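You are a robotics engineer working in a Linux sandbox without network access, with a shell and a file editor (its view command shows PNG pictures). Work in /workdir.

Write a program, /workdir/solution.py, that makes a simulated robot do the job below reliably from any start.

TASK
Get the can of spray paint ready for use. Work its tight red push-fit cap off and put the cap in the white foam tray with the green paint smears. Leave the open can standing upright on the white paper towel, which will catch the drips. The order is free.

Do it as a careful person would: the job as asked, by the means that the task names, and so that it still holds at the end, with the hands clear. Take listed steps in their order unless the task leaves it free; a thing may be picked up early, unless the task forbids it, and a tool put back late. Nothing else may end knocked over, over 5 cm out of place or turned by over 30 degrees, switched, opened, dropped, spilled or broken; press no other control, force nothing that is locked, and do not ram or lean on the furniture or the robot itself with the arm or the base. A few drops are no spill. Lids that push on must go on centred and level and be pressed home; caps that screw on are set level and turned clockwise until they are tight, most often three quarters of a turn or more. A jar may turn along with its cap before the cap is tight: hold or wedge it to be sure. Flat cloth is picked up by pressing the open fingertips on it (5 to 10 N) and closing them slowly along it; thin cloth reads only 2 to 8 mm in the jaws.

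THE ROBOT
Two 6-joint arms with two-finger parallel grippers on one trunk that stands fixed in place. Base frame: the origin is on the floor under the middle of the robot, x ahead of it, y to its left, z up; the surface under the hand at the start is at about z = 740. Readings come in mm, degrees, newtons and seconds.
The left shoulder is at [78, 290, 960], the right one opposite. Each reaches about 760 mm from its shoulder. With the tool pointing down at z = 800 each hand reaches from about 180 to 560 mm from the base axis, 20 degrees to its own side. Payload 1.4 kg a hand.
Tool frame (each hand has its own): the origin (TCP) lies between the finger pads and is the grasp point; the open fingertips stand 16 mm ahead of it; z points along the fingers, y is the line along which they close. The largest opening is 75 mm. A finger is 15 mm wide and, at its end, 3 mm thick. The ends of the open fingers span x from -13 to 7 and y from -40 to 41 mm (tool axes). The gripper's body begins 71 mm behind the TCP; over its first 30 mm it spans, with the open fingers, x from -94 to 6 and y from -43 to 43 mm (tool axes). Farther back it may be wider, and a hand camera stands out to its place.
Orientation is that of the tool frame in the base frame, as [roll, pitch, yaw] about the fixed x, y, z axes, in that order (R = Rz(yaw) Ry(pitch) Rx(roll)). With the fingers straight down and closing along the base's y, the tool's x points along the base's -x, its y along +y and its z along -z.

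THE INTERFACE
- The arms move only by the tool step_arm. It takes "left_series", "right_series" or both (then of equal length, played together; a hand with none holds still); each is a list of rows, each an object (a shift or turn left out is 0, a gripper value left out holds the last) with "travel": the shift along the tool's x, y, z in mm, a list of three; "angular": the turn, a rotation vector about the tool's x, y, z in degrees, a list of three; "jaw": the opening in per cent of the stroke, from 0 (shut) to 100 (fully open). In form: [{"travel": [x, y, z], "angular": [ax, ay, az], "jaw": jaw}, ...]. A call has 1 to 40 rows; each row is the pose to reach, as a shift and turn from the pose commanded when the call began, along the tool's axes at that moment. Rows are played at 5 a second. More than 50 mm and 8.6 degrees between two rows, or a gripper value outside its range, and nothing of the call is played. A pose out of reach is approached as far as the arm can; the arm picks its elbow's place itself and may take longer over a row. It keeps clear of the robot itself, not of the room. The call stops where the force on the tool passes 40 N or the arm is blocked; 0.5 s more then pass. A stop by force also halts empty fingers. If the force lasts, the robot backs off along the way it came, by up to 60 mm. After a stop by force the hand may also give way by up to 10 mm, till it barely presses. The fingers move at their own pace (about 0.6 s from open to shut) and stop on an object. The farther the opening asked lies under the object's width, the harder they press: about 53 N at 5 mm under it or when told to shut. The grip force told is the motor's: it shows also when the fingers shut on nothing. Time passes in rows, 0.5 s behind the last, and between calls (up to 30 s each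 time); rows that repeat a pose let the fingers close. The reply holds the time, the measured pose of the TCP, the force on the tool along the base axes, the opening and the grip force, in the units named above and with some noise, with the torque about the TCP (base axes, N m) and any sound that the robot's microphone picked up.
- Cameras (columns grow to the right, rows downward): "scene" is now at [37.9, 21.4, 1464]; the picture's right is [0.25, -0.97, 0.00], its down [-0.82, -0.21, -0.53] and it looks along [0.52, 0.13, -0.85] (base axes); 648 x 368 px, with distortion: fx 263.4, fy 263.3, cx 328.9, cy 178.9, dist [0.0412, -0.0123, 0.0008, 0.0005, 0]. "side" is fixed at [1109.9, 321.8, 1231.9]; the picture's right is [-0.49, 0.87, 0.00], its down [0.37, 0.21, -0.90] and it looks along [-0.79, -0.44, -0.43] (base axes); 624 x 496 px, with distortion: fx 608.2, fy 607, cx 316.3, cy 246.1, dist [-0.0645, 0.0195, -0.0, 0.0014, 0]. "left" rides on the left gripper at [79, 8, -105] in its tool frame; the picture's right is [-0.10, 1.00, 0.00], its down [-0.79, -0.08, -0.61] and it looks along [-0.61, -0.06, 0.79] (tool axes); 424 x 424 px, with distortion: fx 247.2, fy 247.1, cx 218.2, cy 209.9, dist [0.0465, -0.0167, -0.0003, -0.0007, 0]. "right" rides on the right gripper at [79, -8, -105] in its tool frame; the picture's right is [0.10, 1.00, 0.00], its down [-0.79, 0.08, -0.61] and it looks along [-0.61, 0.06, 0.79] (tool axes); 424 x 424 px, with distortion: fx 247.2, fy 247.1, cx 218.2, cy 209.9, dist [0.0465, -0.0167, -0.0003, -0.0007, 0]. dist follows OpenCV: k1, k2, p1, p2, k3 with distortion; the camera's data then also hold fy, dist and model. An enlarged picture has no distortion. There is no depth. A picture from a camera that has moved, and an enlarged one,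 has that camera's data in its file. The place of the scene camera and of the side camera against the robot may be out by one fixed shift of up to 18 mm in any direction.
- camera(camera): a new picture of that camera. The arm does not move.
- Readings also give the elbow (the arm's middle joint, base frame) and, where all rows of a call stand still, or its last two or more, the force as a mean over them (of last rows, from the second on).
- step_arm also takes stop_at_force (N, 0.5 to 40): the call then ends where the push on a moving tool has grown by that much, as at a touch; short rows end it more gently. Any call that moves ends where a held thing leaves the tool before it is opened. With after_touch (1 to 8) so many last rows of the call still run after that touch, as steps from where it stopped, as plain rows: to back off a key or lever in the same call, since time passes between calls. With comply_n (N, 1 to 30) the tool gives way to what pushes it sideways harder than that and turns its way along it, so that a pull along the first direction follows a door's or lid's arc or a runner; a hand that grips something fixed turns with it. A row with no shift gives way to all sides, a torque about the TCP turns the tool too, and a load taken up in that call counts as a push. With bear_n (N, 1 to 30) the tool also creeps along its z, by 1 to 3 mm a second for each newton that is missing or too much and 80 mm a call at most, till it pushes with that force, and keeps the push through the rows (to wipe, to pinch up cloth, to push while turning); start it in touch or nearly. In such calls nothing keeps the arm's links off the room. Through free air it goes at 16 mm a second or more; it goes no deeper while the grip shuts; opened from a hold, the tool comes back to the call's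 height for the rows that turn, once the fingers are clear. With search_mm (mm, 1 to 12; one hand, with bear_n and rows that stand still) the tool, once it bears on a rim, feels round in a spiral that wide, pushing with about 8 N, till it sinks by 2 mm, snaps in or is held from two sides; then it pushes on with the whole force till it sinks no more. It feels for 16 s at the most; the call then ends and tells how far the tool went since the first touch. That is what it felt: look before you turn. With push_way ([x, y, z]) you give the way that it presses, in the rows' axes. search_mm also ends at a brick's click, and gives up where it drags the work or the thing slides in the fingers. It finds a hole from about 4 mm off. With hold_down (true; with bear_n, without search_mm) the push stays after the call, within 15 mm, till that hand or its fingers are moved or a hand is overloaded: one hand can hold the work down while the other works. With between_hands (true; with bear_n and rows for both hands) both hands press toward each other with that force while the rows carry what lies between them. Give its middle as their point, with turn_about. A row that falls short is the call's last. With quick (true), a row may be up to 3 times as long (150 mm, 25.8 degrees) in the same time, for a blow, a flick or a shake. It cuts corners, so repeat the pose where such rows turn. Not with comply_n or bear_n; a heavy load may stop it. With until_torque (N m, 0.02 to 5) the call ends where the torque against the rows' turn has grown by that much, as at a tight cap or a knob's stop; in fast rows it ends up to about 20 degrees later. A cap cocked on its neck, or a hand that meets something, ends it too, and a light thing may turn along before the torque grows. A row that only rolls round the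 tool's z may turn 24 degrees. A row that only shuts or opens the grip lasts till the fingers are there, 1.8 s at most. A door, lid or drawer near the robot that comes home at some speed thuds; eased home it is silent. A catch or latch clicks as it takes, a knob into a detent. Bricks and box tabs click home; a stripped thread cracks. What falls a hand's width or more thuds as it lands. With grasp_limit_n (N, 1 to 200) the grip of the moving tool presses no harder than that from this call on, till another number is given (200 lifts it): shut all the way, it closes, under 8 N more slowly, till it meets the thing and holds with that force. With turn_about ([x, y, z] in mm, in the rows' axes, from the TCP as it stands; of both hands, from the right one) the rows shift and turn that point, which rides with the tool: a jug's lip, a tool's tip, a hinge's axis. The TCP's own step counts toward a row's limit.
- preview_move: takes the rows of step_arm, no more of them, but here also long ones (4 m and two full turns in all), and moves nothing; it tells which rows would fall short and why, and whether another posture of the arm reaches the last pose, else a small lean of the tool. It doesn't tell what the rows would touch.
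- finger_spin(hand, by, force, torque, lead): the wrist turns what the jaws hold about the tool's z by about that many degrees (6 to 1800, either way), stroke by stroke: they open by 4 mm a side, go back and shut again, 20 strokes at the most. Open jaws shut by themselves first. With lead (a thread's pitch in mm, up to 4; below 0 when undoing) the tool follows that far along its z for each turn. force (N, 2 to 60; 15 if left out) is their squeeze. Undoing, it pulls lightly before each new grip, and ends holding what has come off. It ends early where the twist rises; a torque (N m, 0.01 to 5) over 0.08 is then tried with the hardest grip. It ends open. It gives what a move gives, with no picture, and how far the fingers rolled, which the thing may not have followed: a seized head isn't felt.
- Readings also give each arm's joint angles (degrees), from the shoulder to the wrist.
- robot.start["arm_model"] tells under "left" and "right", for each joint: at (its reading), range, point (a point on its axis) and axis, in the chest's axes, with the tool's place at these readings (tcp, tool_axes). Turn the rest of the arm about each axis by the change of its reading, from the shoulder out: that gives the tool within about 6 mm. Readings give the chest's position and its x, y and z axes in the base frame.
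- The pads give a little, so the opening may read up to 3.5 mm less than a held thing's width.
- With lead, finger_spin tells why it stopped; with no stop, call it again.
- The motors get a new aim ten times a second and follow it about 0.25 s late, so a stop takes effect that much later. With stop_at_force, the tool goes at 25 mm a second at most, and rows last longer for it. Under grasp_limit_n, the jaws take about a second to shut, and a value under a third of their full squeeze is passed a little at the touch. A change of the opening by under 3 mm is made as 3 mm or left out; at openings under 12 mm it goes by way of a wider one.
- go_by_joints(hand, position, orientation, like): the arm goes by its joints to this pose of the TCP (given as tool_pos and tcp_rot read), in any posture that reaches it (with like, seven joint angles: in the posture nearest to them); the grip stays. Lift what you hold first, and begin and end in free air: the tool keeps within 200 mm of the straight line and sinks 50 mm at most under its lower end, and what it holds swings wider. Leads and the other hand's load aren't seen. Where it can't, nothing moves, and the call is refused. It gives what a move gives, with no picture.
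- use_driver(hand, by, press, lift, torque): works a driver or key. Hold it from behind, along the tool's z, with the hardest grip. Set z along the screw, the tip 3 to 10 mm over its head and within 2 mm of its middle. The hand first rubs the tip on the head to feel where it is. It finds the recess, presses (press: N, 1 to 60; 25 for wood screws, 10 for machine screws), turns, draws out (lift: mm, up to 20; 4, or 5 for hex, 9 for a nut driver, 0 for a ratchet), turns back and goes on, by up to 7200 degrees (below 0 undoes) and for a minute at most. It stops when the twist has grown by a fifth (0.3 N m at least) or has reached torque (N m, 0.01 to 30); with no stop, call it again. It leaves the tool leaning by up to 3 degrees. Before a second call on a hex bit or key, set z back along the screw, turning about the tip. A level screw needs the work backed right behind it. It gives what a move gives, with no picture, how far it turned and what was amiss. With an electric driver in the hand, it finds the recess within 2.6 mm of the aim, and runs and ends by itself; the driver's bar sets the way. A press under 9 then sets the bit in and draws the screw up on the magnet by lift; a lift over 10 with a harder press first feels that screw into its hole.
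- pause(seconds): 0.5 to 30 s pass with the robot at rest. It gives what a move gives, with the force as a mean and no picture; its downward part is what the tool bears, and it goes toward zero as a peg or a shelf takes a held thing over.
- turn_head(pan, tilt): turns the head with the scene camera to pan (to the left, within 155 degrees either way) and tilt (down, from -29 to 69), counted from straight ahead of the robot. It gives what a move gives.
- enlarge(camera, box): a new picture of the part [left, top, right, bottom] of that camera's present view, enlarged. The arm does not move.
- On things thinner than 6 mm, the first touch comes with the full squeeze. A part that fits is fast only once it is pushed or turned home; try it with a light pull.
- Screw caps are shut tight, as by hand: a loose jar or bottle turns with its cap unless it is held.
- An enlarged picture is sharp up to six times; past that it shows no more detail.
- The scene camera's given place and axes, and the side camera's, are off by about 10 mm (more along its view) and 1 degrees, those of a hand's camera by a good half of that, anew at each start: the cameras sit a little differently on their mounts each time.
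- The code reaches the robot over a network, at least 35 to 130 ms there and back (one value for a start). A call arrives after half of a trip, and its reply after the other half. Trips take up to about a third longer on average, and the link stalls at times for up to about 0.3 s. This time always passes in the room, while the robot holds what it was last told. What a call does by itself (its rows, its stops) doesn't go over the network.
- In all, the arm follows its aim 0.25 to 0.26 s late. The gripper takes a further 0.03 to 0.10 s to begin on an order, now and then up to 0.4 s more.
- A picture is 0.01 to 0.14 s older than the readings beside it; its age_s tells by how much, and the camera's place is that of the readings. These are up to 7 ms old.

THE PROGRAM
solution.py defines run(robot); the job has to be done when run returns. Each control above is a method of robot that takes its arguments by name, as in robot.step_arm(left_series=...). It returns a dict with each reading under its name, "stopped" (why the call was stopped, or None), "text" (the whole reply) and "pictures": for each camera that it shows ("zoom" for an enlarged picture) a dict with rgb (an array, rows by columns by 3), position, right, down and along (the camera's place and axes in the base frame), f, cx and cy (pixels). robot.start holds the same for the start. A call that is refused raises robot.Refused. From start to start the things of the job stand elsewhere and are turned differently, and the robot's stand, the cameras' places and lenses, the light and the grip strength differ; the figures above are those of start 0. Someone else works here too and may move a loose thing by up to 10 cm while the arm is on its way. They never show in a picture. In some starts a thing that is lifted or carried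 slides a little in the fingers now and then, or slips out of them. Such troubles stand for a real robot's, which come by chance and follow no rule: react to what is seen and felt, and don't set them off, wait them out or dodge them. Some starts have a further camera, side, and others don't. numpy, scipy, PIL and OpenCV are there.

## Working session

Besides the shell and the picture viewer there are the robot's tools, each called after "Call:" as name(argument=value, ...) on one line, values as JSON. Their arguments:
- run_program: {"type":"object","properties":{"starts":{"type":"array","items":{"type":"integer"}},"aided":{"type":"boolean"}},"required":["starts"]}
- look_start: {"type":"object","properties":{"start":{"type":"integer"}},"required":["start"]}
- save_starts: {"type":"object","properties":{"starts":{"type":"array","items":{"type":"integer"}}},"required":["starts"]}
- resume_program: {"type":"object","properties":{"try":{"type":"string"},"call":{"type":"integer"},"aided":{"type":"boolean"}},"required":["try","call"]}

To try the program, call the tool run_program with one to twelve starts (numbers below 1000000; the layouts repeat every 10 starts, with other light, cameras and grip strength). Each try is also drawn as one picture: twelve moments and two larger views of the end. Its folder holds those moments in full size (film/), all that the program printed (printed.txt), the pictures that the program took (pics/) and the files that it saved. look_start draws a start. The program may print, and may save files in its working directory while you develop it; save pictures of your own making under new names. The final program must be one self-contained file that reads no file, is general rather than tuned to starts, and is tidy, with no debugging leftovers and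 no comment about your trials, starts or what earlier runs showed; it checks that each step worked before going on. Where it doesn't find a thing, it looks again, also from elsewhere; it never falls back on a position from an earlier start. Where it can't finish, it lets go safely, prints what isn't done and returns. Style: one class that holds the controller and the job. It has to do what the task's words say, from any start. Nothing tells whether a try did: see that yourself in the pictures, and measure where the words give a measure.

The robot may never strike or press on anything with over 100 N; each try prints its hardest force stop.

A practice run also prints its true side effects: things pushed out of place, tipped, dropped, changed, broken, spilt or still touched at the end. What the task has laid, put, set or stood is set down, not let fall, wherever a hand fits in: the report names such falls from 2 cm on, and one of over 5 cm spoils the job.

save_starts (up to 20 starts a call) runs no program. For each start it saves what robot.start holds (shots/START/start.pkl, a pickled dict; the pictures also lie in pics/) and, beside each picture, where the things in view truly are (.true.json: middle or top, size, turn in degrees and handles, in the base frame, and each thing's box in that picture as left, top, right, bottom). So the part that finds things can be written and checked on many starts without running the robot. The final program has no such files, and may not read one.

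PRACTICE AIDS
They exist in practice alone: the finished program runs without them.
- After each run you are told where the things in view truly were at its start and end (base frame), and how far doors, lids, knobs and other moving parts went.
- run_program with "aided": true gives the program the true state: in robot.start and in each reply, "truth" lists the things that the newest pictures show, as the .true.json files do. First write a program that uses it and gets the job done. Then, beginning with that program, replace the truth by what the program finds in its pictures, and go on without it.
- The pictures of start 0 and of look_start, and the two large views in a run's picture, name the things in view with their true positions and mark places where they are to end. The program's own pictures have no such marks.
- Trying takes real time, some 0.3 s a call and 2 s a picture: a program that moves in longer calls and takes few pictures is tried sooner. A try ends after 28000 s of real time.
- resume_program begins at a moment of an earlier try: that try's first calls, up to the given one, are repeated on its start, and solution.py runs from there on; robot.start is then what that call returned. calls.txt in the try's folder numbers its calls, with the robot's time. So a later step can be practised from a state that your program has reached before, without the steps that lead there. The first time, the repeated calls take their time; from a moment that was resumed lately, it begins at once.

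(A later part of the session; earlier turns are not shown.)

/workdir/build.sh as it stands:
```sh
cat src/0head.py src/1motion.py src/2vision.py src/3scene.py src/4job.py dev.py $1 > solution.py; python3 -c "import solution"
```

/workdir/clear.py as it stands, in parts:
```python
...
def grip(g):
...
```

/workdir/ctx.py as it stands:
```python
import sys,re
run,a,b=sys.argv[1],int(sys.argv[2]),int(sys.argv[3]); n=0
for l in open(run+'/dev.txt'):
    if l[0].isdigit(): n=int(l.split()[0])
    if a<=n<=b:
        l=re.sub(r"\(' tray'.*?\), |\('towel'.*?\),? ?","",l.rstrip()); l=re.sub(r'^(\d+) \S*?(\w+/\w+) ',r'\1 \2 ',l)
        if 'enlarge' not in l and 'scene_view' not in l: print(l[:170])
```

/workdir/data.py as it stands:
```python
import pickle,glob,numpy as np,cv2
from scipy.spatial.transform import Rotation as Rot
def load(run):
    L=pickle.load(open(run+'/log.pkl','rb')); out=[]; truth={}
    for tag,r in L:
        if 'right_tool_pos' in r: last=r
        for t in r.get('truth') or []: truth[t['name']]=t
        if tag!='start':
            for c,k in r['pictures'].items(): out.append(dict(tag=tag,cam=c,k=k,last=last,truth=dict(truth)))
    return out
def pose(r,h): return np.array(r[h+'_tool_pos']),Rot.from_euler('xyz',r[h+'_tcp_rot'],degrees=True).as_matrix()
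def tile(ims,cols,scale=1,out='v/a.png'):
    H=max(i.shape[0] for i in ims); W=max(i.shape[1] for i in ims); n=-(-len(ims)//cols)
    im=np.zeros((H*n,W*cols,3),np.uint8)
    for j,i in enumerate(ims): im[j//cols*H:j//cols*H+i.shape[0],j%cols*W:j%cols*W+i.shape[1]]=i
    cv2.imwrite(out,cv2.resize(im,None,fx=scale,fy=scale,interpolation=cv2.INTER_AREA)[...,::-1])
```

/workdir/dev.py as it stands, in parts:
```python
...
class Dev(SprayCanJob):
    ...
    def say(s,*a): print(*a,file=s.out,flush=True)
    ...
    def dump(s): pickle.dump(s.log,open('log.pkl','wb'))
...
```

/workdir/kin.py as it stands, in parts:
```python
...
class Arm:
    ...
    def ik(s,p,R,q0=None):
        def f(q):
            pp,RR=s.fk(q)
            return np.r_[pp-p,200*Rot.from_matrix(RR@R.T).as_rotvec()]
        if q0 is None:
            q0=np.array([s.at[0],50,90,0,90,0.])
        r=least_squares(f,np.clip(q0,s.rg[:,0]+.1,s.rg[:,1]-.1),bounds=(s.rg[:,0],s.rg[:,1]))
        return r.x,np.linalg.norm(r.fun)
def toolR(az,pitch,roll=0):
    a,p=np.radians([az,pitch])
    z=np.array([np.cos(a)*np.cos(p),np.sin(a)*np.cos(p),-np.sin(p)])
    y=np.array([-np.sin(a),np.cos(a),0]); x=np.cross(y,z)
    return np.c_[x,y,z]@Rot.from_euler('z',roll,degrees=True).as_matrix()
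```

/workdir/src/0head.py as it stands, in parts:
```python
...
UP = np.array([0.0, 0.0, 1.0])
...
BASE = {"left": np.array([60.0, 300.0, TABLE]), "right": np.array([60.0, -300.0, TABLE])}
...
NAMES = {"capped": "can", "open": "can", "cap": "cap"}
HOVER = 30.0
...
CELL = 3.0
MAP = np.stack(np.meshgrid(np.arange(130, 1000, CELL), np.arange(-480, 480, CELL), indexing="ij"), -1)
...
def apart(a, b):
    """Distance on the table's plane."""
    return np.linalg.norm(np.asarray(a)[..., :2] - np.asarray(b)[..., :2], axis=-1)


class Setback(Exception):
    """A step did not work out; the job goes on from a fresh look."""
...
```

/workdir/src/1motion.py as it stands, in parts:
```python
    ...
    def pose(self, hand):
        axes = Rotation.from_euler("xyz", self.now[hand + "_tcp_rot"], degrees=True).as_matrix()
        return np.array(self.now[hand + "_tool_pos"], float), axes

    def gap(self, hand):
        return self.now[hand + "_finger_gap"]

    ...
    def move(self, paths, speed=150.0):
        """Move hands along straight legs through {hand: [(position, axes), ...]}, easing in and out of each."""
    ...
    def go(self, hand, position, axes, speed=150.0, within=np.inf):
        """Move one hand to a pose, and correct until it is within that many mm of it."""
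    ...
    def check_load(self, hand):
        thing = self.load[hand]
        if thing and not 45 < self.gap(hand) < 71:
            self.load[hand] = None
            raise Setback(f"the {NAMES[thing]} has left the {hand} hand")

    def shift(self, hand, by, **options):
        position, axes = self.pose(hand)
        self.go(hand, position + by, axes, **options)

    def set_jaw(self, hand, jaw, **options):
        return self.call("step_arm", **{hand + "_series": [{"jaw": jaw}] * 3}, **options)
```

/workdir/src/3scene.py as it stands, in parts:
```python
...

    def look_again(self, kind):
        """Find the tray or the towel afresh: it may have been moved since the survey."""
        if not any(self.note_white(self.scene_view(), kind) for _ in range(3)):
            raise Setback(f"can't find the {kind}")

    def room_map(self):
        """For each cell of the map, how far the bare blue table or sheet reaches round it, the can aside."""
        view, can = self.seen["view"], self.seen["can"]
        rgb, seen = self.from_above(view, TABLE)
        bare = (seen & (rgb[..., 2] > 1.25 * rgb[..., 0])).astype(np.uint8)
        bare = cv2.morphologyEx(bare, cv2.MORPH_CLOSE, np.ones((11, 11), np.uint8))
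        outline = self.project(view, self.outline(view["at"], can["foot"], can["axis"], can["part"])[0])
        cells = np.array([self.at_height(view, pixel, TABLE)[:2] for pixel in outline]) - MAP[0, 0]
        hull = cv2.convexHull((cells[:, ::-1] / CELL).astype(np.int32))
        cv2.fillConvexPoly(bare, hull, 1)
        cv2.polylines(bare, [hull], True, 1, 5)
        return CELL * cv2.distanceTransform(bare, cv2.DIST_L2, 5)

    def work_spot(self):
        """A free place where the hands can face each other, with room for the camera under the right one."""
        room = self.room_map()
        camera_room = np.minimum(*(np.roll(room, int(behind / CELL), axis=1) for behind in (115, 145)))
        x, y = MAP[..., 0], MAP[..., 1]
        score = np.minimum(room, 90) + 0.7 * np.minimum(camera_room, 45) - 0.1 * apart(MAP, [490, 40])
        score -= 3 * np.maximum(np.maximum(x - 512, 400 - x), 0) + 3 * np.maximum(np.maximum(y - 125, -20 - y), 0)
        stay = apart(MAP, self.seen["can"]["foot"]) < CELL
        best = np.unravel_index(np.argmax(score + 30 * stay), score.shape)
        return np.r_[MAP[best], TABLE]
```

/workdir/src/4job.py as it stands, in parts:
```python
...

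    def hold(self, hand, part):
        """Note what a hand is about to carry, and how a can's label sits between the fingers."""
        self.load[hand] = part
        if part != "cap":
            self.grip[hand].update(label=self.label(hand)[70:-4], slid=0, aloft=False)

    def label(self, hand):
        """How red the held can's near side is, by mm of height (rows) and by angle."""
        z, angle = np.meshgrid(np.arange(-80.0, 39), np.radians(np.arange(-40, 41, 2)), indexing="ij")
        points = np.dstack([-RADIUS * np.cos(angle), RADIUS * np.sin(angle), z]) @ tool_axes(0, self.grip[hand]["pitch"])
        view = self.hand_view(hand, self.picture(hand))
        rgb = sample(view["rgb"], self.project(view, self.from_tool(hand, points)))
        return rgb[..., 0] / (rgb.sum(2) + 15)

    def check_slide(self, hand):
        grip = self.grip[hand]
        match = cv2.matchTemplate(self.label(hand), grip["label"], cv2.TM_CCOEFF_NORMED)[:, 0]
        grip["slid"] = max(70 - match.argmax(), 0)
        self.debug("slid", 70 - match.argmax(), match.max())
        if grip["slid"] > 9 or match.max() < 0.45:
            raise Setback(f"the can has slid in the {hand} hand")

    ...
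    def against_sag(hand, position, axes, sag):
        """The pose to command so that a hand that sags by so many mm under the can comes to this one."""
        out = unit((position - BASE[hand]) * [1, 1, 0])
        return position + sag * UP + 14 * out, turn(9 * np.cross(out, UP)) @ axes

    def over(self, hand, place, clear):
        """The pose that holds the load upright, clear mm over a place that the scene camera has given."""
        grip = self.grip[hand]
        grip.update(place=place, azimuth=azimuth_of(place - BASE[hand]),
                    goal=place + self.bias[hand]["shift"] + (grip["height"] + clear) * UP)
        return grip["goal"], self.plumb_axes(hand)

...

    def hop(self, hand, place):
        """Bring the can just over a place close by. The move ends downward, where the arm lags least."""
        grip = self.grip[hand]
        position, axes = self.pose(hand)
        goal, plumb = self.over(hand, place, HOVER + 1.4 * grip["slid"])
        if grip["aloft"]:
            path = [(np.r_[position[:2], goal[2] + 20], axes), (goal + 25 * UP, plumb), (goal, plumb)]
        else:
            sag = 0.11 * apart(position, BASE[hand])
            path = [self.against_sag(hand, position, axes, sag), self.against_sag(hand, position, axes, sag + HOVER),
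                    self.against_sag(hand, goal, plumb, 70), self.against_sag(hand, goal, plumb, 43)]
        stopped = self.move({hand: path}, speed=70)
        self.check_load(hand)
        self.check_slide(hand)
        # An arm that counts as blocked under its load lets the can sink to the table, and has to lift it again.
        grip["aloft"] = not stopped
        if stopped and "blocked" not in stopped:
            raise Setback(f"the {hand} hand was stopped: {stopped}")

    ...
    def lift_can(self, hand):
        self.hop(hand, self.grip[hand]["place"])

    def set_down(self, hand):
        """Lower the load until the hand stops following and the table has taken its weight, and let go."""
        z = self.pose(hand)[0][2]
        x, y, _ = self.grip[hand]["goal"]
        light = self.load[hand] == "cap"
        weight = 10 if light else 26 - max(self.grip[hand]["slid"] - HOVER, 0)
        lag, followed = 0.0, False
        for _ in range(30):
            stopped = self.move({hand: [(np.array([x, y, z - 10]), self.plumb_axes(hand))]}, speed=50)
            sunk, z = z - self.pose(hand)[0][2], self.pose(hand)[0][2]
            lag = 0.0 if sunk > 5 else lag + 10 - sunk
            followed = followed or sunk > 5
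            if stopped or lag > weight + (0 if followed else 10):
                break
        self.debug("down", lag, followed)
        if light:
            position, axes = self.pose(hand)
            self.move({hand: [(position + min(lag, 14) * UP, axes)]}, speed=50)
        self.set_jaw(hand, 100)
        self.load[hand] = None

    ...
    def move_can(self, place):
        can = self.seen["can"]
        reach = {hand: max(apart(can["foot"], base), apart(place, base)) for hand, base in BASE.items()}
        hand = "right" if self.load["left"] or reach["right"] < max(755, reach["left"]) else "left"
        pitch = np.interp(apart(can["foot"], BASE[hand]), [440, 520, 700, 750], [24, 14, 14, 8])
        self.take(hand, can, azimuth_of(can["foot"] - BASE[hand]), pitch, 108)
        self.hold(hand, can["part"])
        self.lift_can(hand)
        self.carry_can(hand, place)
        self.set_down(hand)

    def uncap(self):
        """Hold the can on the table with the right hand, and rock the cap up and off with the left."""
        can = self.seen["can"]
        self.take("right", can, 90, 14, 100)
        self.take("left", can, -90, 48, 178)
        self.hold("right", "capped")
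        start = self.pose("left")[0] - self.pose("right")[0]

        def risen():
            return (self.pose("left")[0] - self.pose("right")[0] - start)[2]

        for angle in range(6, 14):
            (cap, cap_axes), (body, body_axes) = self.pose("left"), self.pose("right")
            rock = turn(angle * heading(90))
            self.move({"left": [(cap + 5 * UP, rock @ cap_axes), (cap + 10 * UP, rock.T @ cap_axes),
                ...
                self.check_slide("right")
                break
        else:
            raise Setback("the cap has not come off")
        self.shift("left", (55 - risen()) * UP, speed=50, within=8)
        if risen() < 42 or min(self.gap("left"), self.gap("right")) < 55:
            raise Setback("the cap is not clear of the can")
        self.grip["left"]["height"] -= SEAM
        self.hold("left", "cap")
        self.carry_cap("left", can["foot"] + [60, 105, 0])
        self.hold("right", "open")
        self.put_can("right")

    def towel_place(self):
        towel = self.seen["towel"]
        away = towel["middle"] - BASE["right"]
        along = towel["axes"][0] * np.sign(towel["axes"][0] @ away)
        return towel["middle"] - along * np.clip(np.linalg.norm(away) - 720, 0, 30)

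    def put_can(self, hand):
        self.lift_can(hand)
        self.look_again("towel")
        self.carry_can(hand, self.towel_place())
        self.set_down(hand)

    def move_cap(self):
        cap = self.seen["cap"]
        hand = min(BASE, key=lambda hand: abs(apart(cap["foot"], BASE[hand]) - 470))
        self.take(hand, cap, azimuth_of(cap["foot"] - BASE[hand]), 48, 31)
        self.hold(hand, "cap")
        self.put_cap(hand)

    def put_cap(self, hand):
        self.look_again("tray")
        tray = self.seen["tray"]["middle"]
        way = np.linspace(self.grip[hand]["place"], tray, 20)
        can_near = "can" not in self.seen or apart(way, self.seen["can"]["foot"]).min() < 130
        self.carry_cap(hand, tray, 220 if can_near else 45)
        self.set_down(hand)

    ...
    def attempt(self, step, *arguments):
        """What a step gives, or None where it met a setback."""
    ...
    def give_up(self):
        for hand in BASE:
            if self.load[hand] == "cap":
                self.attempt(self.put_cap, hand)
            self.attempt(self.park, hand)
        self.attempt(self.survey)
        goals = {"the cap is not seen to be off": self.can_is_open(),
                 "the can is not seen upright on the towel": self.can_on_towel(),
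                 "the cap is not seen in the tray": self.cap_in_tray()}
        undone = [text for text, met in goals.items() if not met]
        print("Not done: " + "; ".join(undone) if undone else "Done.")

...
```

```bash
cd /workdir && for r in runs/029_*; do echo -n "${r:14} "; grep "# towel" $r/dev.txt | sed 's/.*# towel //; s/, 740.0//' | tr '\n' ' '; echo; done; cat > /tmp/a.py <<'E'
import sys; sys.path.insert(0,'/workdir')
from data import *
ims=[]
for run in ('029_start36','029_start40','029_start38','029_start46'):
    p=[p for p in load('runs/'+run) if p['cam']=='scene' and 'put_can' in p['tag']][0]
    ims.append(cv2.resize(p['k']['rgb'][40:240,200:480],None,fx=2,fy=2,interpolation=cv2.INTER_CUBIC))
tile(ims,2)
E
python3 /tmp/a.py; cat kin.py | head -40
```

```text
35 0.97 [700.5, -86.4] 1.27 [700.6, -86.4] 1.27 [700.6, -86.5] 1.27 [700.6, -86.4] 1.27 [700.5, -86.4] 1.27 [700.5, -86.5] 1.07 [700.6, -86.7] 1.07 [700.5, -86.7] 
36 0.94 [686.7, -64.7] 1.11 [687.1, -65.5] 1.0 [702.0, -25.2] 1.02 [683.1, -62.0] 1.06 [684.8, -61.8] 1.06 [684.7, -61.9] 
37 0.95 [761.8, -47.0] 1.23 [761.8, -47.1] 1.23 [761.9, -47.1] 1.01 [762.9, -48.7] 1.0 [762.8, -48.7] 
38 0.9 [694.8, -125.2] 1.19 [694.7, -125.0] 1.19 [694.8, -125.0] 1.08 [694.6, -125.0] 1.01 [695.9, -126.4] 1.0 [695.8, -126.3] 
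39 0.92 [744.1, -97.0] 1.2 [744.1, -97.1] 1.01 [744.5, -96.8] 1.03 [744.3, -97.5] 1.02 [744.2, -97.4] 
40 0.81 [746.1, -97.6] 1.05 [746.7, -96.6] 1.06 [746.8, -96.7] 0.87 [746.7, -99.2] 0.86 [746.6, -99.0] 
41 0.94 [663.8, -60.4] 1.15 [664.1, -61.0] 1.06 [663.3, -58.7] 1.07 [665.8, -60.5] 1.06 [665.6, -60.4] 
42 0.81 [667.9, -102.2] 1.26 [668.3, -101.3] 0.89 [671.3, -106.9] 1.12 [668.4, -102.1] 1.13 [668.4, -102.1] 
43 0.97 [664.7, -17.7] 1.26 [664.7, -17.7] 0.99 [662.7, -16.0] 1.03 [664.3, -18.3] 1.02 [664.2, -18.3] 
44 0.88 [688.1, -144.0] 1.14 [688.1, -143.7] 0.97 [690.8, -145.1] 0.99 [689.7, -145.3] 0.98 [689.7, -145.4] 
45 0.98 [657.2, -99.2] 1.27 [657.3, -99.4] 0.96 [655.4, -98.6] 1.07 [658.2, -99.2] 1.07 [658.1, -99.2] 
46 0.97 [683.0, -92.2] 1.27 [683.0, -92.2] 0.92 [682.4, -91.8] 1.13 [683.1, -93.2] 1.13 [683.1, -93.2] 
import numpy as np, pickle
from scipy.spatial.transform import Rotation as Rot
from scipy.optimize import least_squares
IDX=[0,1,3,4,5,6]
class Arm:
    def __init__(s,st,side):
        m=st['arm_model'][side]
        s.at=np.array(m['at'])[IDX]; s.ax=np.array(m['axis'])[IDX]; s.ax/=np.linalg.norm(s.ax,axis=1)[:,None]
        s.pt=np.array(m['point'])[IDX]+[0,0,960]; s.rg=np.array(m['range'])[IDX]
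        s.tcp=np.array(m['tcp'])+[0,0,960]; s.R=Rot.from_matrix(np.array(m['tool_axes']).T).as_matrix()
    def fk(s,q,pts=False):
        R=np.eye(3); t=np.zeros(3); P=[]
        for i in range(6):
            P.append(R@s.pt[i]+t)
            Ri=Rot.from_rotvec(s.ax[i]*np.radians(q[i]-s.at[i])).as_matrix()
            t=R@(s.pt[i]-Ri@s.pt[i])+t; R=R@Ri
        if pts: return R@s.tcp+t,R@s.R,P
        return R@s.tcp+t,R@s.R
    def ik(s,p,R,q0=None):
        def f(q):
            pp,RR=s.fk(q)
            return np.r_[pp-p,200*Rot.from_matrix(RR@R.T).as_rotvec()]
        if q0 is None:
            q0=np.array([s.at[0],50,90,0,90,0.])
        r=least_squares(f,np.clip(q0,s.rg[:,0]+.1,s.rg[:,1]-.1),bounds=(s.rg[:,0],s.rg[:,1]))
        return r.x,np.linalg.norm(r.fun)
def toolR(az,pitch,roll=0):
    a,p=np.radians([az,pitch])
    z=np.array([np.cos(a)*np.cos(p),np.sin(a)*np.cos(p),-np.sin(p)])
    y=np.array([-np.sin(a),np.cos(a),0]); x=np.cross(y,z)
    return np.c_[x,y,z]@Rot.from_euler('z',roll,degrees=True).as_matrix()
```

View /workdir/v/a.png

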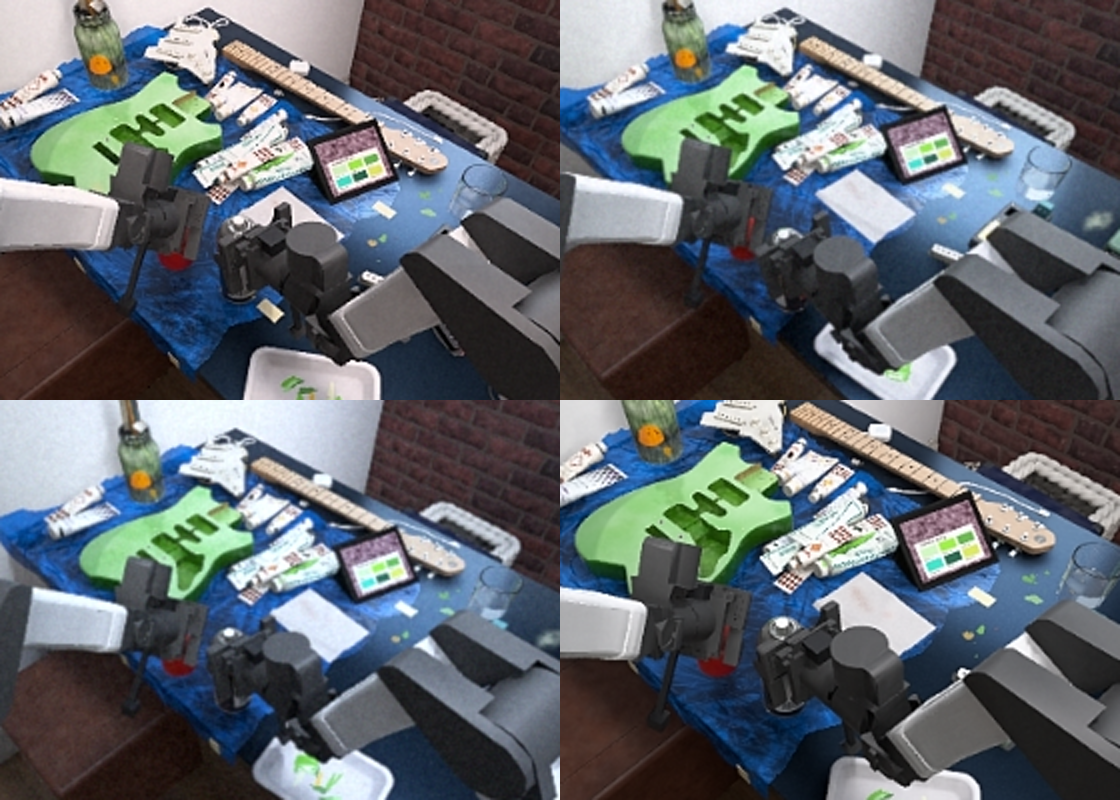

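```bash
cd /workdir && cat > /tmp/a.py <<'E'
import sys; sys.path.insert(0,'/workdir')
from kin import *
st=pickle.load(open('/workdir/shots/0/start.pkl','rb'))
L,R=Arm(st,'left'),Arm(st,'right')
def ok(A,az,pitch,p):
    best=1e9
    for q4 in(-60,0,60):
        a0=np.degrees(np.arctan2(p[1]-A.pt[0][1],p[0]-60))
        best=min(best,A.ik(np.array(p,float),toolR(az,pitch),np.array([a0,70,90,0,90+q4*.5,q4]))[1])
        if best<.5: break
    return best
for y in(-30,10,50,90,130):
    row=[]
    for x in(500,520,540,560,580):
        l=[ok(L,-90,42,[x,y+160,988]),ok(L,-90,48,[x,y+130,973]),ok(L,-90,48,[x,y+50,931]),ok(L,-90,48,[x,y,918]),ok(L,-90,48,[x,y,975])]
        az=np.degrees(np.arctan2(y+105-300,x+60-60)); l.append(ok(L,az,48,[x+60,y+105,816]))
        r=[ok(R,90,25,[x,y-210,950]),ok(R,90,14,[x,y-85,865]),ok(R,90,14,[x,y,840])]
        row.append('%d: L%s R%s'%(x,''.join(str(min(9,int(v/3))) for v in l),''.join(str(min(9,int(v/3))) for v in r)))
    print(y,*row,sep='  ')
E
python3 /tmp/a.py; grep -h "^[0-9]* uncap t" runs/029_*/dev.txt | cut -c1-50 | awk '{print $7,$8,$9}' | tr '\n' ';'
```

```text
-30  500: L000000 R200  520: L000020 R300  540: L000160 R400  560: L333590 R600  580: L676890 R700
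10  500: L000000 R000  520: L000000 R000  540: L100030 R000  560: L431270 R200  580: L775690 R400
50  500: L000000 R000  520: L100000 R000  540: L310010 R000  560: L640050 R000  580: L974490 R100
90  500: L200000 R000  520: L400000 R000  540: L630000 R000  560: L850040 R000  580: L983370 R000
130  500: L610000 R000  520: L730000 R000  540: L950000 R000  560: L970030 R000  580: L993270 R000
[477.2 59.6 930.3];[478.1 59.5 977.6];[483.9 7.2 922.6];[484.7 7.4 969.5];[516.4 73.8 929.4];[516.4 73.7 977.7];[492.4 42.7 929.6];[493.2 42.5 972.5];[499.2 35.7 934.7];[499.9 35.8 980.2];[491.6 43.2 923.4];[493.6 45. 967.4];[479.2 13.4 923.1];[481.5 11.1 978.5];[485.4 58. 917.3];[487.3 57. 978.1];[493. 114.2 914.2];[494.5 113.2 962.8];[512.5 47.2 927.3];[512.8 47.1 973.1];[492.5 49.7 929.8];[492.5 49.9 976.4];[475.4 48. 925.2];[475.6 48.8 968.7];
```

```bash
cd /workdir && python3 - <<'E'
s=open('src/3scene.py').read()
a=s.index('    def look_again'); b=s.index('    def room_map')
s=s[:a]+s[b:]
s=s.replace('''        x, y = MAP[..., 0], MAP[..., 1]
''','''        stay = apart(MAP, self.seen["can"]["foot"]) < CELL
        x, y = MAP[..., 0], MAP[..., 1]
        if "right" in self.bias:
            # A hand has been at the can, so its place needs less allowance for the scene camera's error.
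            x = x + stay * (self.bias["right"]["shift"][0] - 13)
''').replace('''        stay = apart(MAP, self.seen["can"]["foot"]) < CELL
        best =''','''        best =''')
open('src/3scene.py','w').write(s)
s=open('src/4job.py').read()
s=s.replace('''    def hold(self, hand, part):
        """Note what a hand is about to carry, and how a can's label sits between the fingers."""
        self.load[hand] = part
        if part != "cap":
            self.grip[hand].update(label=self.label(hand)[70:-4], slid=0, aloft=False)

''','')
s=s.replace('''    def check_slide(self, hand):
''','''    def note_label(self, hand):
        self.grip[hand].update(label=self.label(hand)[70:-4], slid=0)

    def check_slide(self, hand):
''')
a=s.index('    def hop('); b=s.index('    def set_down')
s=s[:a]+'''    def hop(self, hand, place, aloft):
        """Bring the can just over a place close by, and tell whether it hangs there.
        The move ends downward, where the arm lags least."""
        position, axes = self.pose(hand)
        goal, plumb = self.over(hand, place, HOVER + 1.4 * self.grip[hand]["slid"])
        if aloft:
            path = [(np.r_[position[:2], goal[2] + 20], axes), (goal + 25 * UP, plumb), (goal, plumb)]
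        else:
            sag = 0.11 * apart(position, BASE[hand])
            path = [self.against_sag(hand, position, axes, sag), self.against_sag(hand, position, axes, sag + HOVER),
                    self.against_sag(hand, goal, plumb, 70), self.against_sag(hand, goal, plumb, 43)]
        stopped = self.move({hand: path}, speed=70)
        self.check_load(hand)
        self.check_slide(hand)
        # An arm that counts as blocked under its load lets the can sink to the table, and has to lift it again.
        if stopped and "blocked" not in stopped:
            raise Setback(f"the {hand} hand was stopped: {stopped}")
        return not stopped

    def carry_can(self, hand, place):
        """Carry the can low and in short legs, so that a slip is noticed at once and the can doesn't fall far."""
        self.note_label(hand)
        self.load[hand] = "can"
        start, aloft = self.grip[hand]["place"], False
        for station in np.linspace(start, place, int(apart(start, place) / 50) + 2):
            aloft = self.hop(hand, station, aloft)
        self.set_down(hand)

'''+s[b:]
s=s.replace('''        self.hold(hand, can["part"])
        self.lift_can(hand)
        self.carry_can(hand, place)
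        self.set_down(hand)
''','''        self.carry_can(hand, place)
''').replace('''        self.hold("right", "capped")
''','''        self.note_label("right")
''').replace('''        self.hold("left", "cap")
''','''        self.load["left"] = "cap"
''').replace('''        self.hold("right", "open")
        self.put_can("right")
''','''        self.carry_can("right", self.towel_place())
''').replace('''        self.hold(hand, "cap")
''','''        self.load[hand] = "cap"
''').replace('''        self.look_again("tray")
''','')
a=s.index('    def put_can'); b=s.index('    def move_cap')
s=s[:a]+s[b:]
s=s.replace('''            if self.load[hand] == "cap":
                self.attempt(self.put_cap, hand)
''','''            if self.load[hand] == "cap" and "tray" in self.seen:
                self.attempt(self.put_cap, hand)
''')
open('src/4job.py','w').write(s)
s=open('src/1motion.py').read()
s=s.replace('''        thing = self.load[hand]
        if thing and not 45 < self.gap(hand) < 71:
            self.load[hand] = None
            raise Setback(f"the {NAMES[thing]} has left the {hand} hand")''','''        thing = self.load[hand]
        if thing and not 45 < self.gap(hand) < 71:
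            self.load[hand] = None
            raise Setback(f"the {thing} has left the {hand} hand")''')
open('src/1motion.py','w').write(s)
E
sh build.sh; python3 smoke.py; python3 ctx.py runs/029_start44 96 112 | grep -v "#"; python3 ctx.py runs/029_start35 24 32
```

```text
undefined attrs: set()
undefined names: set()
96 put_cap/carry_cap t 165.0 | L [ 308.3 -161.6  815.8] [179.  45. 118.] F[-2.  5.  1.] g64.9/57
97 put_cap/set_down t 166.2 | L [ 307.  -161.2  804.5] [178.  44. 117.] F[-3.  5.  3.] g64.9/57
98 put_cap/set_down t 167.4 | L [ 307.6 -167.9  799.1] [179.  46. 117.] F[0. 0. 4.] g64.9/57
99 put_cap/set_down t 168.6 | L [ 307.2 -163.1  789.5] [178.  45. 117.] F[-1.  0.  2.] g64.9/57
100 put_cap/set_down t 169.8 | L [ 306.5 -162.8  780.5] [178.  45. 117.] F[-1.  2.  2.] g64.9/57
101 put_cap/set_down t 171.0 | L [ 309.8 -169.4  780.4] [178.  47. 117.] F[-1.  3.  4.] g64.9/57
102 put_cap/set_down t 172.2 | L [ 310.  -170.7  780.3] [178.  47. 117.] F[-1.  0.  7.] g64.9/57
103 put_cap/set_down t 173.4 | L [ 310.4 -169.9  780.9] [178.  47. 117.] F[-0. -0.  2.] g64.9/57
104 set_jaw/set_jaw t 174.8 | L [ 306.2 -162.   774.5] [178.  44. 117.] F[ 0. -2.  1.] g75.0/0
105 park t 177.2 | L [272.4 -98.  837.7] [178.  43. 117.] F[ 4. -6. -1.] g75.0/0
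106 park t 179.2 | L [271.3 -93.9 993.9] [178.  43. 117.] F[-1.  4. -4.] g75.0/0
107 park t 183.6 | L [ 278.7  427.  1029.3] [-179.   10. -160.] F[-3. -3. -3.] g75.0/0
108 survey turn_head None [('y can', [695, -121, 830], 0), ('lid', [311, -163, 770], 0)]
24 check_slide/label camera left [('y can', [567, 149, 863], 0), ('lid', [568, 149, 947], 0)]
   # slid 0 0.99
25 carry_can/hop t 38.6 | L [548.5 108.3 924.8] [-146.   87. -165.] F[-3.  2.  2.] g62.7/52
26 check_slide/label camera left [('y can', [537, 110, 830], 2), ('lid', [538, 112, 914], 2)]
   # slid 66 0.72
   # SETBACK the can has slid in the left hand
27 park/set_down t 40.1 | L [546.6 111.3 924.8] [-164.   84.  177.] F[-1.  1. -0.] g62.7/52
   # down 10.0 False
28 set_jaw/set_jaw t 41.6 | L [543.1 113.  912.4] [-170.   81.  171.] F[ 1. -1. -2.] g74.7/0
29 park t 44.1 | L [464.2 142.5 962. ] [-171.   81.  171.] F[ 5. -0. -2.] g74.7/0
30 park t 45.3 | L [460.6 144.6 992.2] [-172.   80.  170.] F[-0. -0. -3.] g74.7/0
31 park t 49.4 | L [ 280.9  425.7 1034. ] [-179.   10. -160.] F[-3. -2. -2.] g74.7/0
32 survey turn_head None [('y can', [519, 113, 830], 0), ('lid', [519, 113, 913], 0)]
```

```bash
cd /workdir && cat > e13.py <<'E'

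class Drop(Dev):
    done=False
    def carry_cap(s,hand,place,clear=45):
        can=[t for t in s.log[0][1]['truth'] if t['name']=='spray can'][0]['centre']
        mode={564:'wait',607:'high',664:'rim',713:'way',553:'rim2',516:'high'}.get(int(round(can[0])),'wait')
        to_tray='tray' in s.seen and apart(place,s.seen['tray']['middle'])<1
        if not s.done and mode=='high':
            s.done=True; p,a=s.pose(hand); s.go(hand,p+[50,90,0],a); s.set_jaw(hand,100); s.shift(hand,[0,30,20])
        if not s.done and to_tray and mode[:3]=='rim':
            s.done=True; place=place+s.seen['tray']['axes'][1 if mode=='rim' else 0]*(55 if mode=='rim' else 100)*np.sign(s.seen['tray']['axes'][1 if mode=='rim' else 0][0])
        if not s.done and to_tray and mode=='way':
            s.done=True; super().carry_cap(hand,(place+s.grip[hand]['place'])/2); s.set_jaw(hand,100); s.shift(hand,[0,0,60])
        super().carry_cap(hand,place,clear)
        if not s.done and mode=='wait':
            s.done=True; s.set_jaw(hand,100)
def run(robot):
    J=Drop(robot)
    try: J.run()
    except Exception: J.say(traceback.format_exc()); raise
    finally: J.dump()
E
sh build.sh e13.py; python3 smoke.py
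```

```text
undefined attrs: set()
undefined names: set()
```

Call:
run_program(starts=[47,48,49,50,51,52], aided=true)

```text
start 47: the program ran to its end; ended at 330 s after 199 calls; force stops 0; side effects: spray can/cap on the floor; picture: runs/030_start47/film.png
truly, at the start (base frame, mm): spray can middle [564.0, 149.0, 830.0], turned -93.0 degrees; white foam tray middle [387.0, -60.0, 751.0], turned 52.0 degrees; stained paper towel middle [765.0, -52.0, 742.0], its own corners [[791.0, 50.0, 741.0], [660.0, -66.0, 741.0], [740.0, -156.0, 741.0], [870.0, -40.0, 741.0]], 100% lying open; soldering iron lead middle [408.0, -430.0, 748.0]; black spare pickup middle [529.0, -294.0, 749.0], turned -159.0 degrees; mint spare pickup middle [546.0, -206.0, 749.0], turned -141.0 degrees; temperature dial middle [556.0, -457.0, 777.0], turned to 135.0 degrees (shut 0.0, open 270.0); soldering station power button middle [523.0, -499.0, 804.0], slid to -0.0 (shut 0.0, open 2.0); cream spare pickup middle [620.0, -204.0, 749.0], turned -118.0 degrees; coil tester middle [666.0, -341.0, 758.0], turned -135.0 degrees; tester power button middle [658.0, -385.0, 776.0], slid to -0.0 (shut 0.0, open 2.0); soldering station middle [590.0, -519.0, 789.0], turned -135.0 degrees; lid middle [564.0, 149.0, 913.0], turned -93.0 degrees; soldering iron middle [460.0, -616.0, 778.0], turned -135.0 degrees; 9 V cell middle [714.0, -389.0, 773.0], turned -135.0 degrees; soldering iron stand middle [465.0, -620.0, 768.0], turned -135.0 degrees
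truly, at the end (base frame, mm): spray can middle [546.0, 80.0, 830.0], turned -123.0 degrees; white foam tray middle [387.0, -60.0, 751.0], turned 52.0 degrees; stained paper towel middle [765.0, -52.0, 742.0], its own corners [[791.0, 50.0, 741.0], [660.0, -66.0, 741.0], [740.0, -156.0, 741.0], [870.0, -40.0, 741.0]], 100% lying open; soldering iron lead middle [408.0, -430.0, 748.0]; potentiometer in its wooden jig middle [304.0, -615.0, 755.0], turned -149.0 degrees; soldering station power button middle [523.0, -499.0, 804.0], slid to -0.0 (shut 0.0, open 2.0); soldering iron middle [460.0, -616.0, 778.0], turned -135.0 degrees; temperature dial middle [556.0, -457.0, 777.0], turned to 135.0 degrees (shut 0.0, open 270.0); bottle cap middle [286.0, -732.0, 803.0], turned -110.0 degrees; soldering iron stand middle [465.0, -620.0, 768.0], turned -135.0 degrees; black spare pickup middle [529.0, -294.0, 749.0], turned -159.0 degrees; green paint dropper bottle middle [286.0, -732.0, 774.0], turned -110.0 degrees; soldering station middle [590.0, -519.0, 789.0], turned -135.0 degrees; paint sample board middle [141.0, -686.0, 746.0], turned -126.0 degrees; red paint dropper bottle middle [223.0, -760.0, 774.0], turned -175.0 degrees; reel of solder middle [420.0, -722.0, 760.0], turned -124.0 degrees
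truly, parts that move: temperature dial turns from 0 (shut) to 270 (open) degrees: 135 at the start, 135 to 135 on the way, 135 at the end; soldering station power button slides from 0 (shut) to 2 (open) mm: -0 at the start, -0 to -0 on the way, -0 at the end; tester power button slides from 0 (shut) to 2 (open) mm: -0 at the start, -0 to -0 on the way, -0 at the end
Setback: the can has slid in the right hand
Setback: the can has slid in the right hand
Setback: the can has slid in the right hand
Setback: the cap has left the left hand
Setback: the can has slid in the right hand
Setback: can't find the cap
Setback: can't find the cap
Setback: can't find the cap
Setback: can't find the cap
Setback: can't find the cap
Setback: can't find the cap
Not done: the can is not seen upright on the towel; the cap is not seen in the tray

start 48: the program ran to its end; ended at 418 s after 266 calls; force stops 0; side effects: none; picture: runs/030_start48/film.png
truly, at the start (base frame, mm): spray can middle [607.0, 23.0, 830.0], turned -113.0 degrees; white foam tray middle [344.0, -103.0, 751.0], turned 55.0 degrees; stained paper towel middle [694.0, -123.0, 742.0], its own corners [[721.0, -21.0, 741.0], [589.0, -137.0, 741.0], [669.0, -226.0, 741.0], [800.0, -111.0, 741.0]], 100% lying open; lid middle [607.0, 23.0, 913.0], turned -113.0 degrees; mint spare pickup middle [475.0, -277.0, 749.0], turned -141.0 degrees; black spare pickup middle [459.0, -365.0, 749.0], turned -159.0 degrees; cream spare pickup middle [549.0, -274.0, 749.0], turned -118.0 degrees
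truly, at the end (base frame, mm): spray can middle [688.0, -118.0, 830.0], turned -127.0 degrees; white foam tray middle [344.0, -103.0, 751.0], turned 55.0 degrees; stained paper towel middle [694.0, -123.0, 741.0], its own corners [[719.0, -20.0, 741.0], [589.0, -137.0, 743.0], [670.0, -227.0, 741.0], [800.0, -110.0, 741.0]], 100% lying open; soldering iron lead middle [338.0, -501.0, 748.0]; soldering station power button middle [452.0, -569.0, 804.0], slid to -0.0 (shut 0.0, open 2.0); black spare pickup middle [459.0, -365.0, 749.0], turned -159.0 degrees; temperature dial middle [485.0, -528.0, 777.0], turned to 135.0 degrees (shut 0.0, open 270.0); soldering iron middle [390.0, -687.0, 778.0], turned -135.0 degrees; mint spare pickup middle [475.0, -277.0, 749.0], turned -141.0 degrees; soldering station middle [519.0, -590.0, 789.0], turned -135.0 degrees; potentiometer in its wooden jig middle [233.0, -686.0, 755.0], turned -149.0 degrees; tester power button middle [588.0, -456.0, 776.0], slid to -0.0 (shut 0.0, open 2.0); soldering iron stand middle [394.0, -691.0, 768.0], turned -135.0 degrees; coil tester middle [595.0, -411.0, 758.0], turned -135.0 degrees; cream spare pickup middle [549.0, -274.0, 749.0], turned -118.0 degrees; 9 V cell middle [644.0, -460.0, 773.0], turned -135.0 degrees
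truly, parts that move: temperature dial turns from 0 (shut) to 270 (open) degrees: 135 at the start, 135 to 135 on the way, 135 at the end; tester power button slides from 0 (shut) to 2 (open) mm: -0 at the start, -0 to -0 on the way, -0 at the end; soldering station power button slides from 0 (shut) to 2 (open) mm: -0 at the start, -0 to -0 on the way, -0 at the end
Setback: the cap has left the left hand
Setback: the left hand can't reach its place
Setback: the left hand can't reach its place
Setback: the left hand can't reach its place
Setback: the left hand can't reach its place
Setback: the left hand can't reach its place
Setback: the left hand can't reach its place
Setback: the left hand can't reach its place
Setback: the left hand can't reach its place
Setback: the left hand can't reach its place
Not done: the cap is not seen in the tray

start 49: the program ran to its end; ended at 617 s after 352 calls; force stops 1, the hardest at 40 N; side effects: spray can tipped; tube turquoise was pushed out of place; brush wide was pushed out of place; tube white big was pushed out of place; tube ivory black was pushed out of place; tube mars black was pushed out of place; picture: runs/030_start49/film.png
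truly, at the start (base frame, mm): spray can middle [664.0, 80.0, 830.0], turned 83.0 degrees; white foam tray middle [367.0, -161.0, 751.0], turned 38.0 degrees; stained paper towel middle [729.0, -88.0, 742.0], its own corners [[756.0, 14.0, 741.0], [625.0, -101.0, 741.0], [704.0, -191.0, 741.0], [835.0, -75.0, 741.0]], 100% lying open; mint spare pickup middle [511.0, -242.0, 749.0], turned -141.0 degrees; lid middle [664.0, 80.0, 913.0], turned 83.0 degrees; black spare pickup middle [494.0, -330.0, 749.0], turned -159.0 degrees
truly, at the end (base frame, mm): spray can middle [1039.0, 467.0, 773.0], turned -116.0 degrees; white foam tray middle [362.0, -155.0, 751.0], turned 39.0 degrees; stained paper towel middle [718.0, -90.0, 744.0], its own corners [[745.0, 9.0, 741.0], [618.0, -99.0, 742.0], [696.0, -191.0, 741.0], [817.0, -76.0, 741.0]], 94% lying open; soldering iron lead middle [373.0, -465.0, 748.0]; soldering station power button middle [487.0, -534.0, 804.0], slid to -0.0 (shut 0.0, open 2.0); soldering iron middle [425.0, -651.0, 778.0], turned -135.0 degrees; potentiometer in its wooden jig middle [269.0, -651.0, 755.0], turned -149.0 degrees; temperature dial middle [520.0, -492.0, 777.0], turned to 135.0 degrees (shut 0.0, open 270.0); black spare pickup middle [494.0, -330.0, 749.0], turned -159.0 degrees; lid middle [398.0, -172.0, 780.0], turned 115.0 degrees; soldering station middle [554.0, -554.0, 789.0], turned -135.0 degrees; soldering iron stand middle [430.0, -656.0, 768.0], turned -135.0 degrees; bottle cap middle [251.0, -767.0, 803.0], turned -110.0 degrees; mint spare pickup middle [511.0, -242.0, 749.0], turned -141.0 degrees; green paint dropper bottle middle [251.0, -767.0, 774.0], turned -110.0 degrees; tester power button middle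 [623.0, -421.0, 776.0], slid to -0.0 (shut 0.0, open 2.0)
truly, parts that move: soldering station power button slides from 0 (shut) to 2 (open) mm: -0 at the start, -0 to -0 on the way, -0 at the end; temperature dial turns from 0 (shut) to 270 (open) degrees: 135 at the start, 135 to 135 on the way, 135 at the end; tester power button slides from 0 (shut) to 2 (open) mm: -0 at the start, -0 to -0 on the way, -0 at the end; near third tuning key turns from 0 (shut) to 360 (open) degrees: -0 at the start, -0 to -0 on the way, -0 at the end
Setback: the can has slid in the right hand
Setback: can't find the can
Setback: can't find the can
Setback: can't find the can
Setback: can't find the can
Setback: can't find the can
Setback: can't find the can
Setback: can't find the can
Setback: can't find the can
Setback: can't find the can
Setback: can't find the can
Not done: the cap is not seen to be off; the can is not seen upright on the towel; the cap is not seen in the tray

start 50: the program ran to its end; ended at 442 s after 282 calls; force stops 0; side effects: none; picture: runs/030_start50/film.png
truly, at the start (base frame, mm): spray can middle [713.0, 68.0, 830.0], turned 30.0 degrees; white foam tray middle [387.0, -101.0, 751.0], turned -127.0 degrees; stained paper towel middle [729.0, -88.0, 742.0], its own corners [[756.0, 15.0, 741.0], [625.0, -101.0, 741.0], [704.0, -191.0, 741.0], [835.0, -75.0, 741.0]], 100% lying open; mint spare pickup middle [511.0, -242.0, 749.0], turned -141.0 degrees; black spare pickup middle [494.0, -330.0, 749.0], turned -159.0 degrees
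truly, at the end (base frame, mm): spray can middle [710.0, -85.0, 830.0], turned -52.0 degrees; white foam tray middle [311.0, -154.0, 751.0], turned -128.0 degrees; stained paper towel middle [729.0, -88.0, 741.0], its own corners [[757.0, 14.0, 741.0], [623.0, -99.0, 745.0], [701.0, -191.0, 741.0], [835.0, -78.0, 741.0]], 100% lying open; soldering iron lead middle [373.0, -465.0, 748.0]; soldering station power button middle [487.0, -534.0, 804.0], slid to -0.0 (shut 0.0, open 2.0); soldering iron middle [425.0, -651.0, 778.0], turned -135.0 degrees; temperature dial middle [521.0, -492.0, 777.0], turned to 135.0 degrees (shut 0.0, open 270.0); potentiometer in its wooden jig middle [269.0, -650.0, 755.0], turned -149.0 degrees; black spare pickup middle [494.0, -330.0, 749.0], turned -159.0 degrees; soldering station middle [554.0, -554.0, 789.0], turned -135.0 degrees; soldering iron stand middle [430.0, -656.0, 768.0], turned -135.0 degrees; mint spare pickup middle [511.0, -242.0, 749.0], turned -141.0 degrees; bottle cap middle [251.0, -767.0, 803.0], turned -110.0 degrees; tester power button middle [623.0, -421.0, 776.0], slid to -0.0 (shut 0.0, open 2.0); green paint dropper bottle middle [251.0, -767.0, 774.0], turned -110.0 degrees; paint sample board middle [106.0, -721.0, 746.0], turned -126.0 degrees
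truly, parts that move: soldering station power button slides from 0 (shut) to 2 (open) mm: -0 at the start, -0 to -0 on the way, -0 at the end; temperature dial turns from 0 (shut) to 270 (open) degrees: 135 at the start, 135 to 135 on the way, 135 at the end; tester power button slides from 0 (shut) to 2 (open) mm: -0 at the start, -0 to -0 on the way, -0 at the end
Setback: the cap has left the left hand
Setback: the left hand has missed its grip
Setback: the left hand has missed its grip
Setback: the left hand has missed its grip
Setback: the left hand has missed its grip
Setback: the left hand has missed its grip
Setback: the left hand has missed its grip
Setback: the left hand has missed its grip
Setback: the left hand has missed its grip
Setback: the left hand has missed its grip
Not done: the cap is not seen in the tray

start 51: the program ran to its end; ended at 323 s after 223 calls; force stops 0; side effects: none; picture: runs/030_start51/film.png
truly, at the start (base frame, mm): spray can middle [553.0, 120.0, 830.0], turned 101.0 degrees; white foam tray middle [305.0, -135.0, 751.0], turned 135.0 degrees; stained paper towel middle [659.0, -88.0, 742.0], its own corners [[685.0, 14.0, 741.0], [554.0, -101.0, 741.0], [633.0, -191.0, 741.0], [764.0, -75.0, 741.0]], 100% lying open; black spare pickup middle [423.0, -330.0, 749.0], turned -159.0 degrees; mint spare pickup middle [440.0, -242.0, 749.0], turned -141.0 degrees; cream spare pickup middle [514.0, -239.0, 749.0], turned -118.0 degrees; coil tester middle [560.0, -376.0, 758.0], turned -135.0 degrees; tester power button middle [552.0, -421.0, 776.0], slid to -0.0 (shut 0.0, open 2.0); temperature dial middle [450.0, -492.0, 777.0], turned to 135.0 degrees (shut 0.0, open 270.0); soldering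 iron lead middle [302.0, -465.0, 748.0]; soldering station power button middle [417.0, -534.0, 804.0], slid to -0.0 (shut 0.0, open 2.0); 9 V cell middle [608.0, -424.0, 773.0], turned -135.0 degrees; soldering station middle [484.0, -554.0, 789.0], turned -135.0 degrees; lid middle [553.0, 120.0, 913.0], turned 101.0 degrees; rinsing glass middle [693.0, -438.0, 786.0], turned -135.0 degrees; tablet middle [798.0, -220.0, 780.0], turned -154.0 degrees
truly, at the end (base frame, mm): spray can middle [651.0, -83.0, 830.0], turned 28.0 degrees; white foam tray middle [303.0, -136.0, 751.0], turned 135.0 degrees; stained paper towel middle [658.0, -88.0, 741.0], its own corners [[684.0, 15.0, 741.0], [553.0, -100.0, 744.0], [633.0, -191.0, 741.0], [764.0, -76.0, 741.0]], 100% lying open; soldering iron lead middle [302.0, -465.0, 748.0]; soldering station power button middle [417.0, -534.0, 804.0], slid to -0.0 (shut 0.0, open 2.0); temperature dial middle [450.0, -492.0, 777.0], turned to 135.0 degrees (shut 0.0, open 270.0); lid middle [373.0, -259.0, 773.0], turned -132.0 degrees; black spare pickup middle [423.0, -330.0, 749.0], turned -159.0 degrees; soldering iron middle [354.0, -651.0, 778.0], turned -135.0 degrees; soldering station middle [484.0, -554.0, 789.0], turned -135.0 degrees; potentiometer in its wooden jig middle [198.0, -651.0, 755.0], turned -149.0 degrees; mint spare pickup middle [440.0, -242.0, 749.0], turned -141.0 degrees; soldering iron stand middle [359.0, -656.0, 768.0], turned -135.0 degrees; tester power button middle [552.0, -421.0, 776.0], slid to -0.0 (shut 0.0, open 2.0); coil tester middle [560.0, -376.0, 758.0], turned -135.0 degrees; cream spare pickup middle [514.0, -239.0, 749.0], turned -118.0 degrees
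truly, parts that move: tester power button slides from 0 (shut) to 2 (open) mm: -0 at the start, -0 to -0 on the way, -0 at the end; temperature dial turns from 0 (shut) to 270 (open) degrees: 135 at the start, 135 to 135 on the way, 135 at the end; soldering station power button slides from 0 (shut) to 2 (open) mm: -0 at the start, -0 to -0 on the way, -0 at the end
Setback: the right hand can't reach its place
Setback: the right camera has lost sight of the cap
Setback: the right camera has lost sight of the cap
Setback: the right hand can't reach its place
Setback: the right hand can't reach its place
Setback: the right camera has lost sight of the cap
Setback: the right camera has lost sight of the cap
Setback: the right hand can't reach its place
Setback: the right hand can't reach its place
Setback: the right camera has lost sight of the cap
Not done: the cap is not seen in the tray

start 52: the program ran to its end; ended at 234 s after 146 calls; force stops 0; side effects: none; picture: runs/030_start52/film.png
truly, at the start (base frame, mm): spray can middle [516.0, 10.0, 830.0], turned -175.0 degrees; white foam tray middle [342.0, -161.0, 751.0], turned 42.0 degrees; stained paper towel middle [659.0, -88.0, 742.0], its own corners [[685.0, 14.0, 741.0], [554.0, -101.0, 741.0], [633.0, -191.0, 741.0], [764.0, -75.0, 741.0]], 100% lying open; lid middle [516.0, 10.0, 913.0], turned -175.0 degrees; mint spare pickup middle [440.0, -242.0, 749.0], turned -141.0 degrees; black spare pickup middle [423.0, -330.0, 749.0], turned -159.0 degrees; cream spare pickup middle [514.0, -239.0, 749.0], turned -118.0 degrees
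truly, at the end (base frame, mm): spray can middle [649.0, -52.0, 830.0], turned 179.0 degrees; white foam tray middle [343.0, -164.0, 751.0], turned 42.0 degrees; stained paper towel middle [644.0, -55.0, 741.0], its own corners [[659.0, 50.0, 741.0], [540.0, -79.0, 745.0], [629.0, -161.0, 741.0], [748.0, -32.0, 741.0]], 100% lying open; soldering iron lead middle [302.0, -465.0, 748.0]; soldering station power button middle [417.0, -534.0, 804.0], slid to -0.0 (shut 0.0, open 2.0); temperature dial middle [450.0, -492.0, 777.0], turned to 135.0 degrees (shut 0.0, open 270.0); black spare pickup middle [423.0, -330.0, 749.0], turned -159.0 degrees; soldering iron middle [354.0, -651.0, 778.0], turned -135.0 degrees; soldering station middle [484.0, -554.0, 789.0], turned -135.0 degrees; lid middle [342.0, -164.0, 770.0], turned -140.0 degrees; mint spare pickup middle [440.0, -242.0, 749.0], turned -141.0 degrees; potentiometer in its wooden jig middle [198.0, -651.0, 755.0], turned -149.0 degrees; tester power button middle [552.0, -421.0, 776.0], slid to -0.0 (shut 0.0, open 2.0); soldering iron stand middle [359.0, -656.0, 768.0], turned -135.0 degrees; coil tester middle [560.0, -376.0, 758.0], turned -135.0 degrees; cream spare pickup middle [514.0, -239.0, 749.0], turned -118.0 degrees
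truly, parts that move: soldering station power button slides from 0 (shut) to 2 (open) mm: -0 at the start, -0 to -0 on the way, -0 at the end; temperature dial turns from 0 (shut) to 270 (open) degrees: 135 at the start, 135 to 135 on the way, 135 at the end; tester power button slides from 0 (shut) to 2 (open) mm: -0 at the start, -0 to -0 on the way, -0 at the end; near third tuning key turns from 0 (shut) to 360 (open) degrees: -0 at the start, -0 to -0 on the way, -0 at the end
Setback: the can has slid in the right hand
Setback: the left hand can't reach its place
Done.
```

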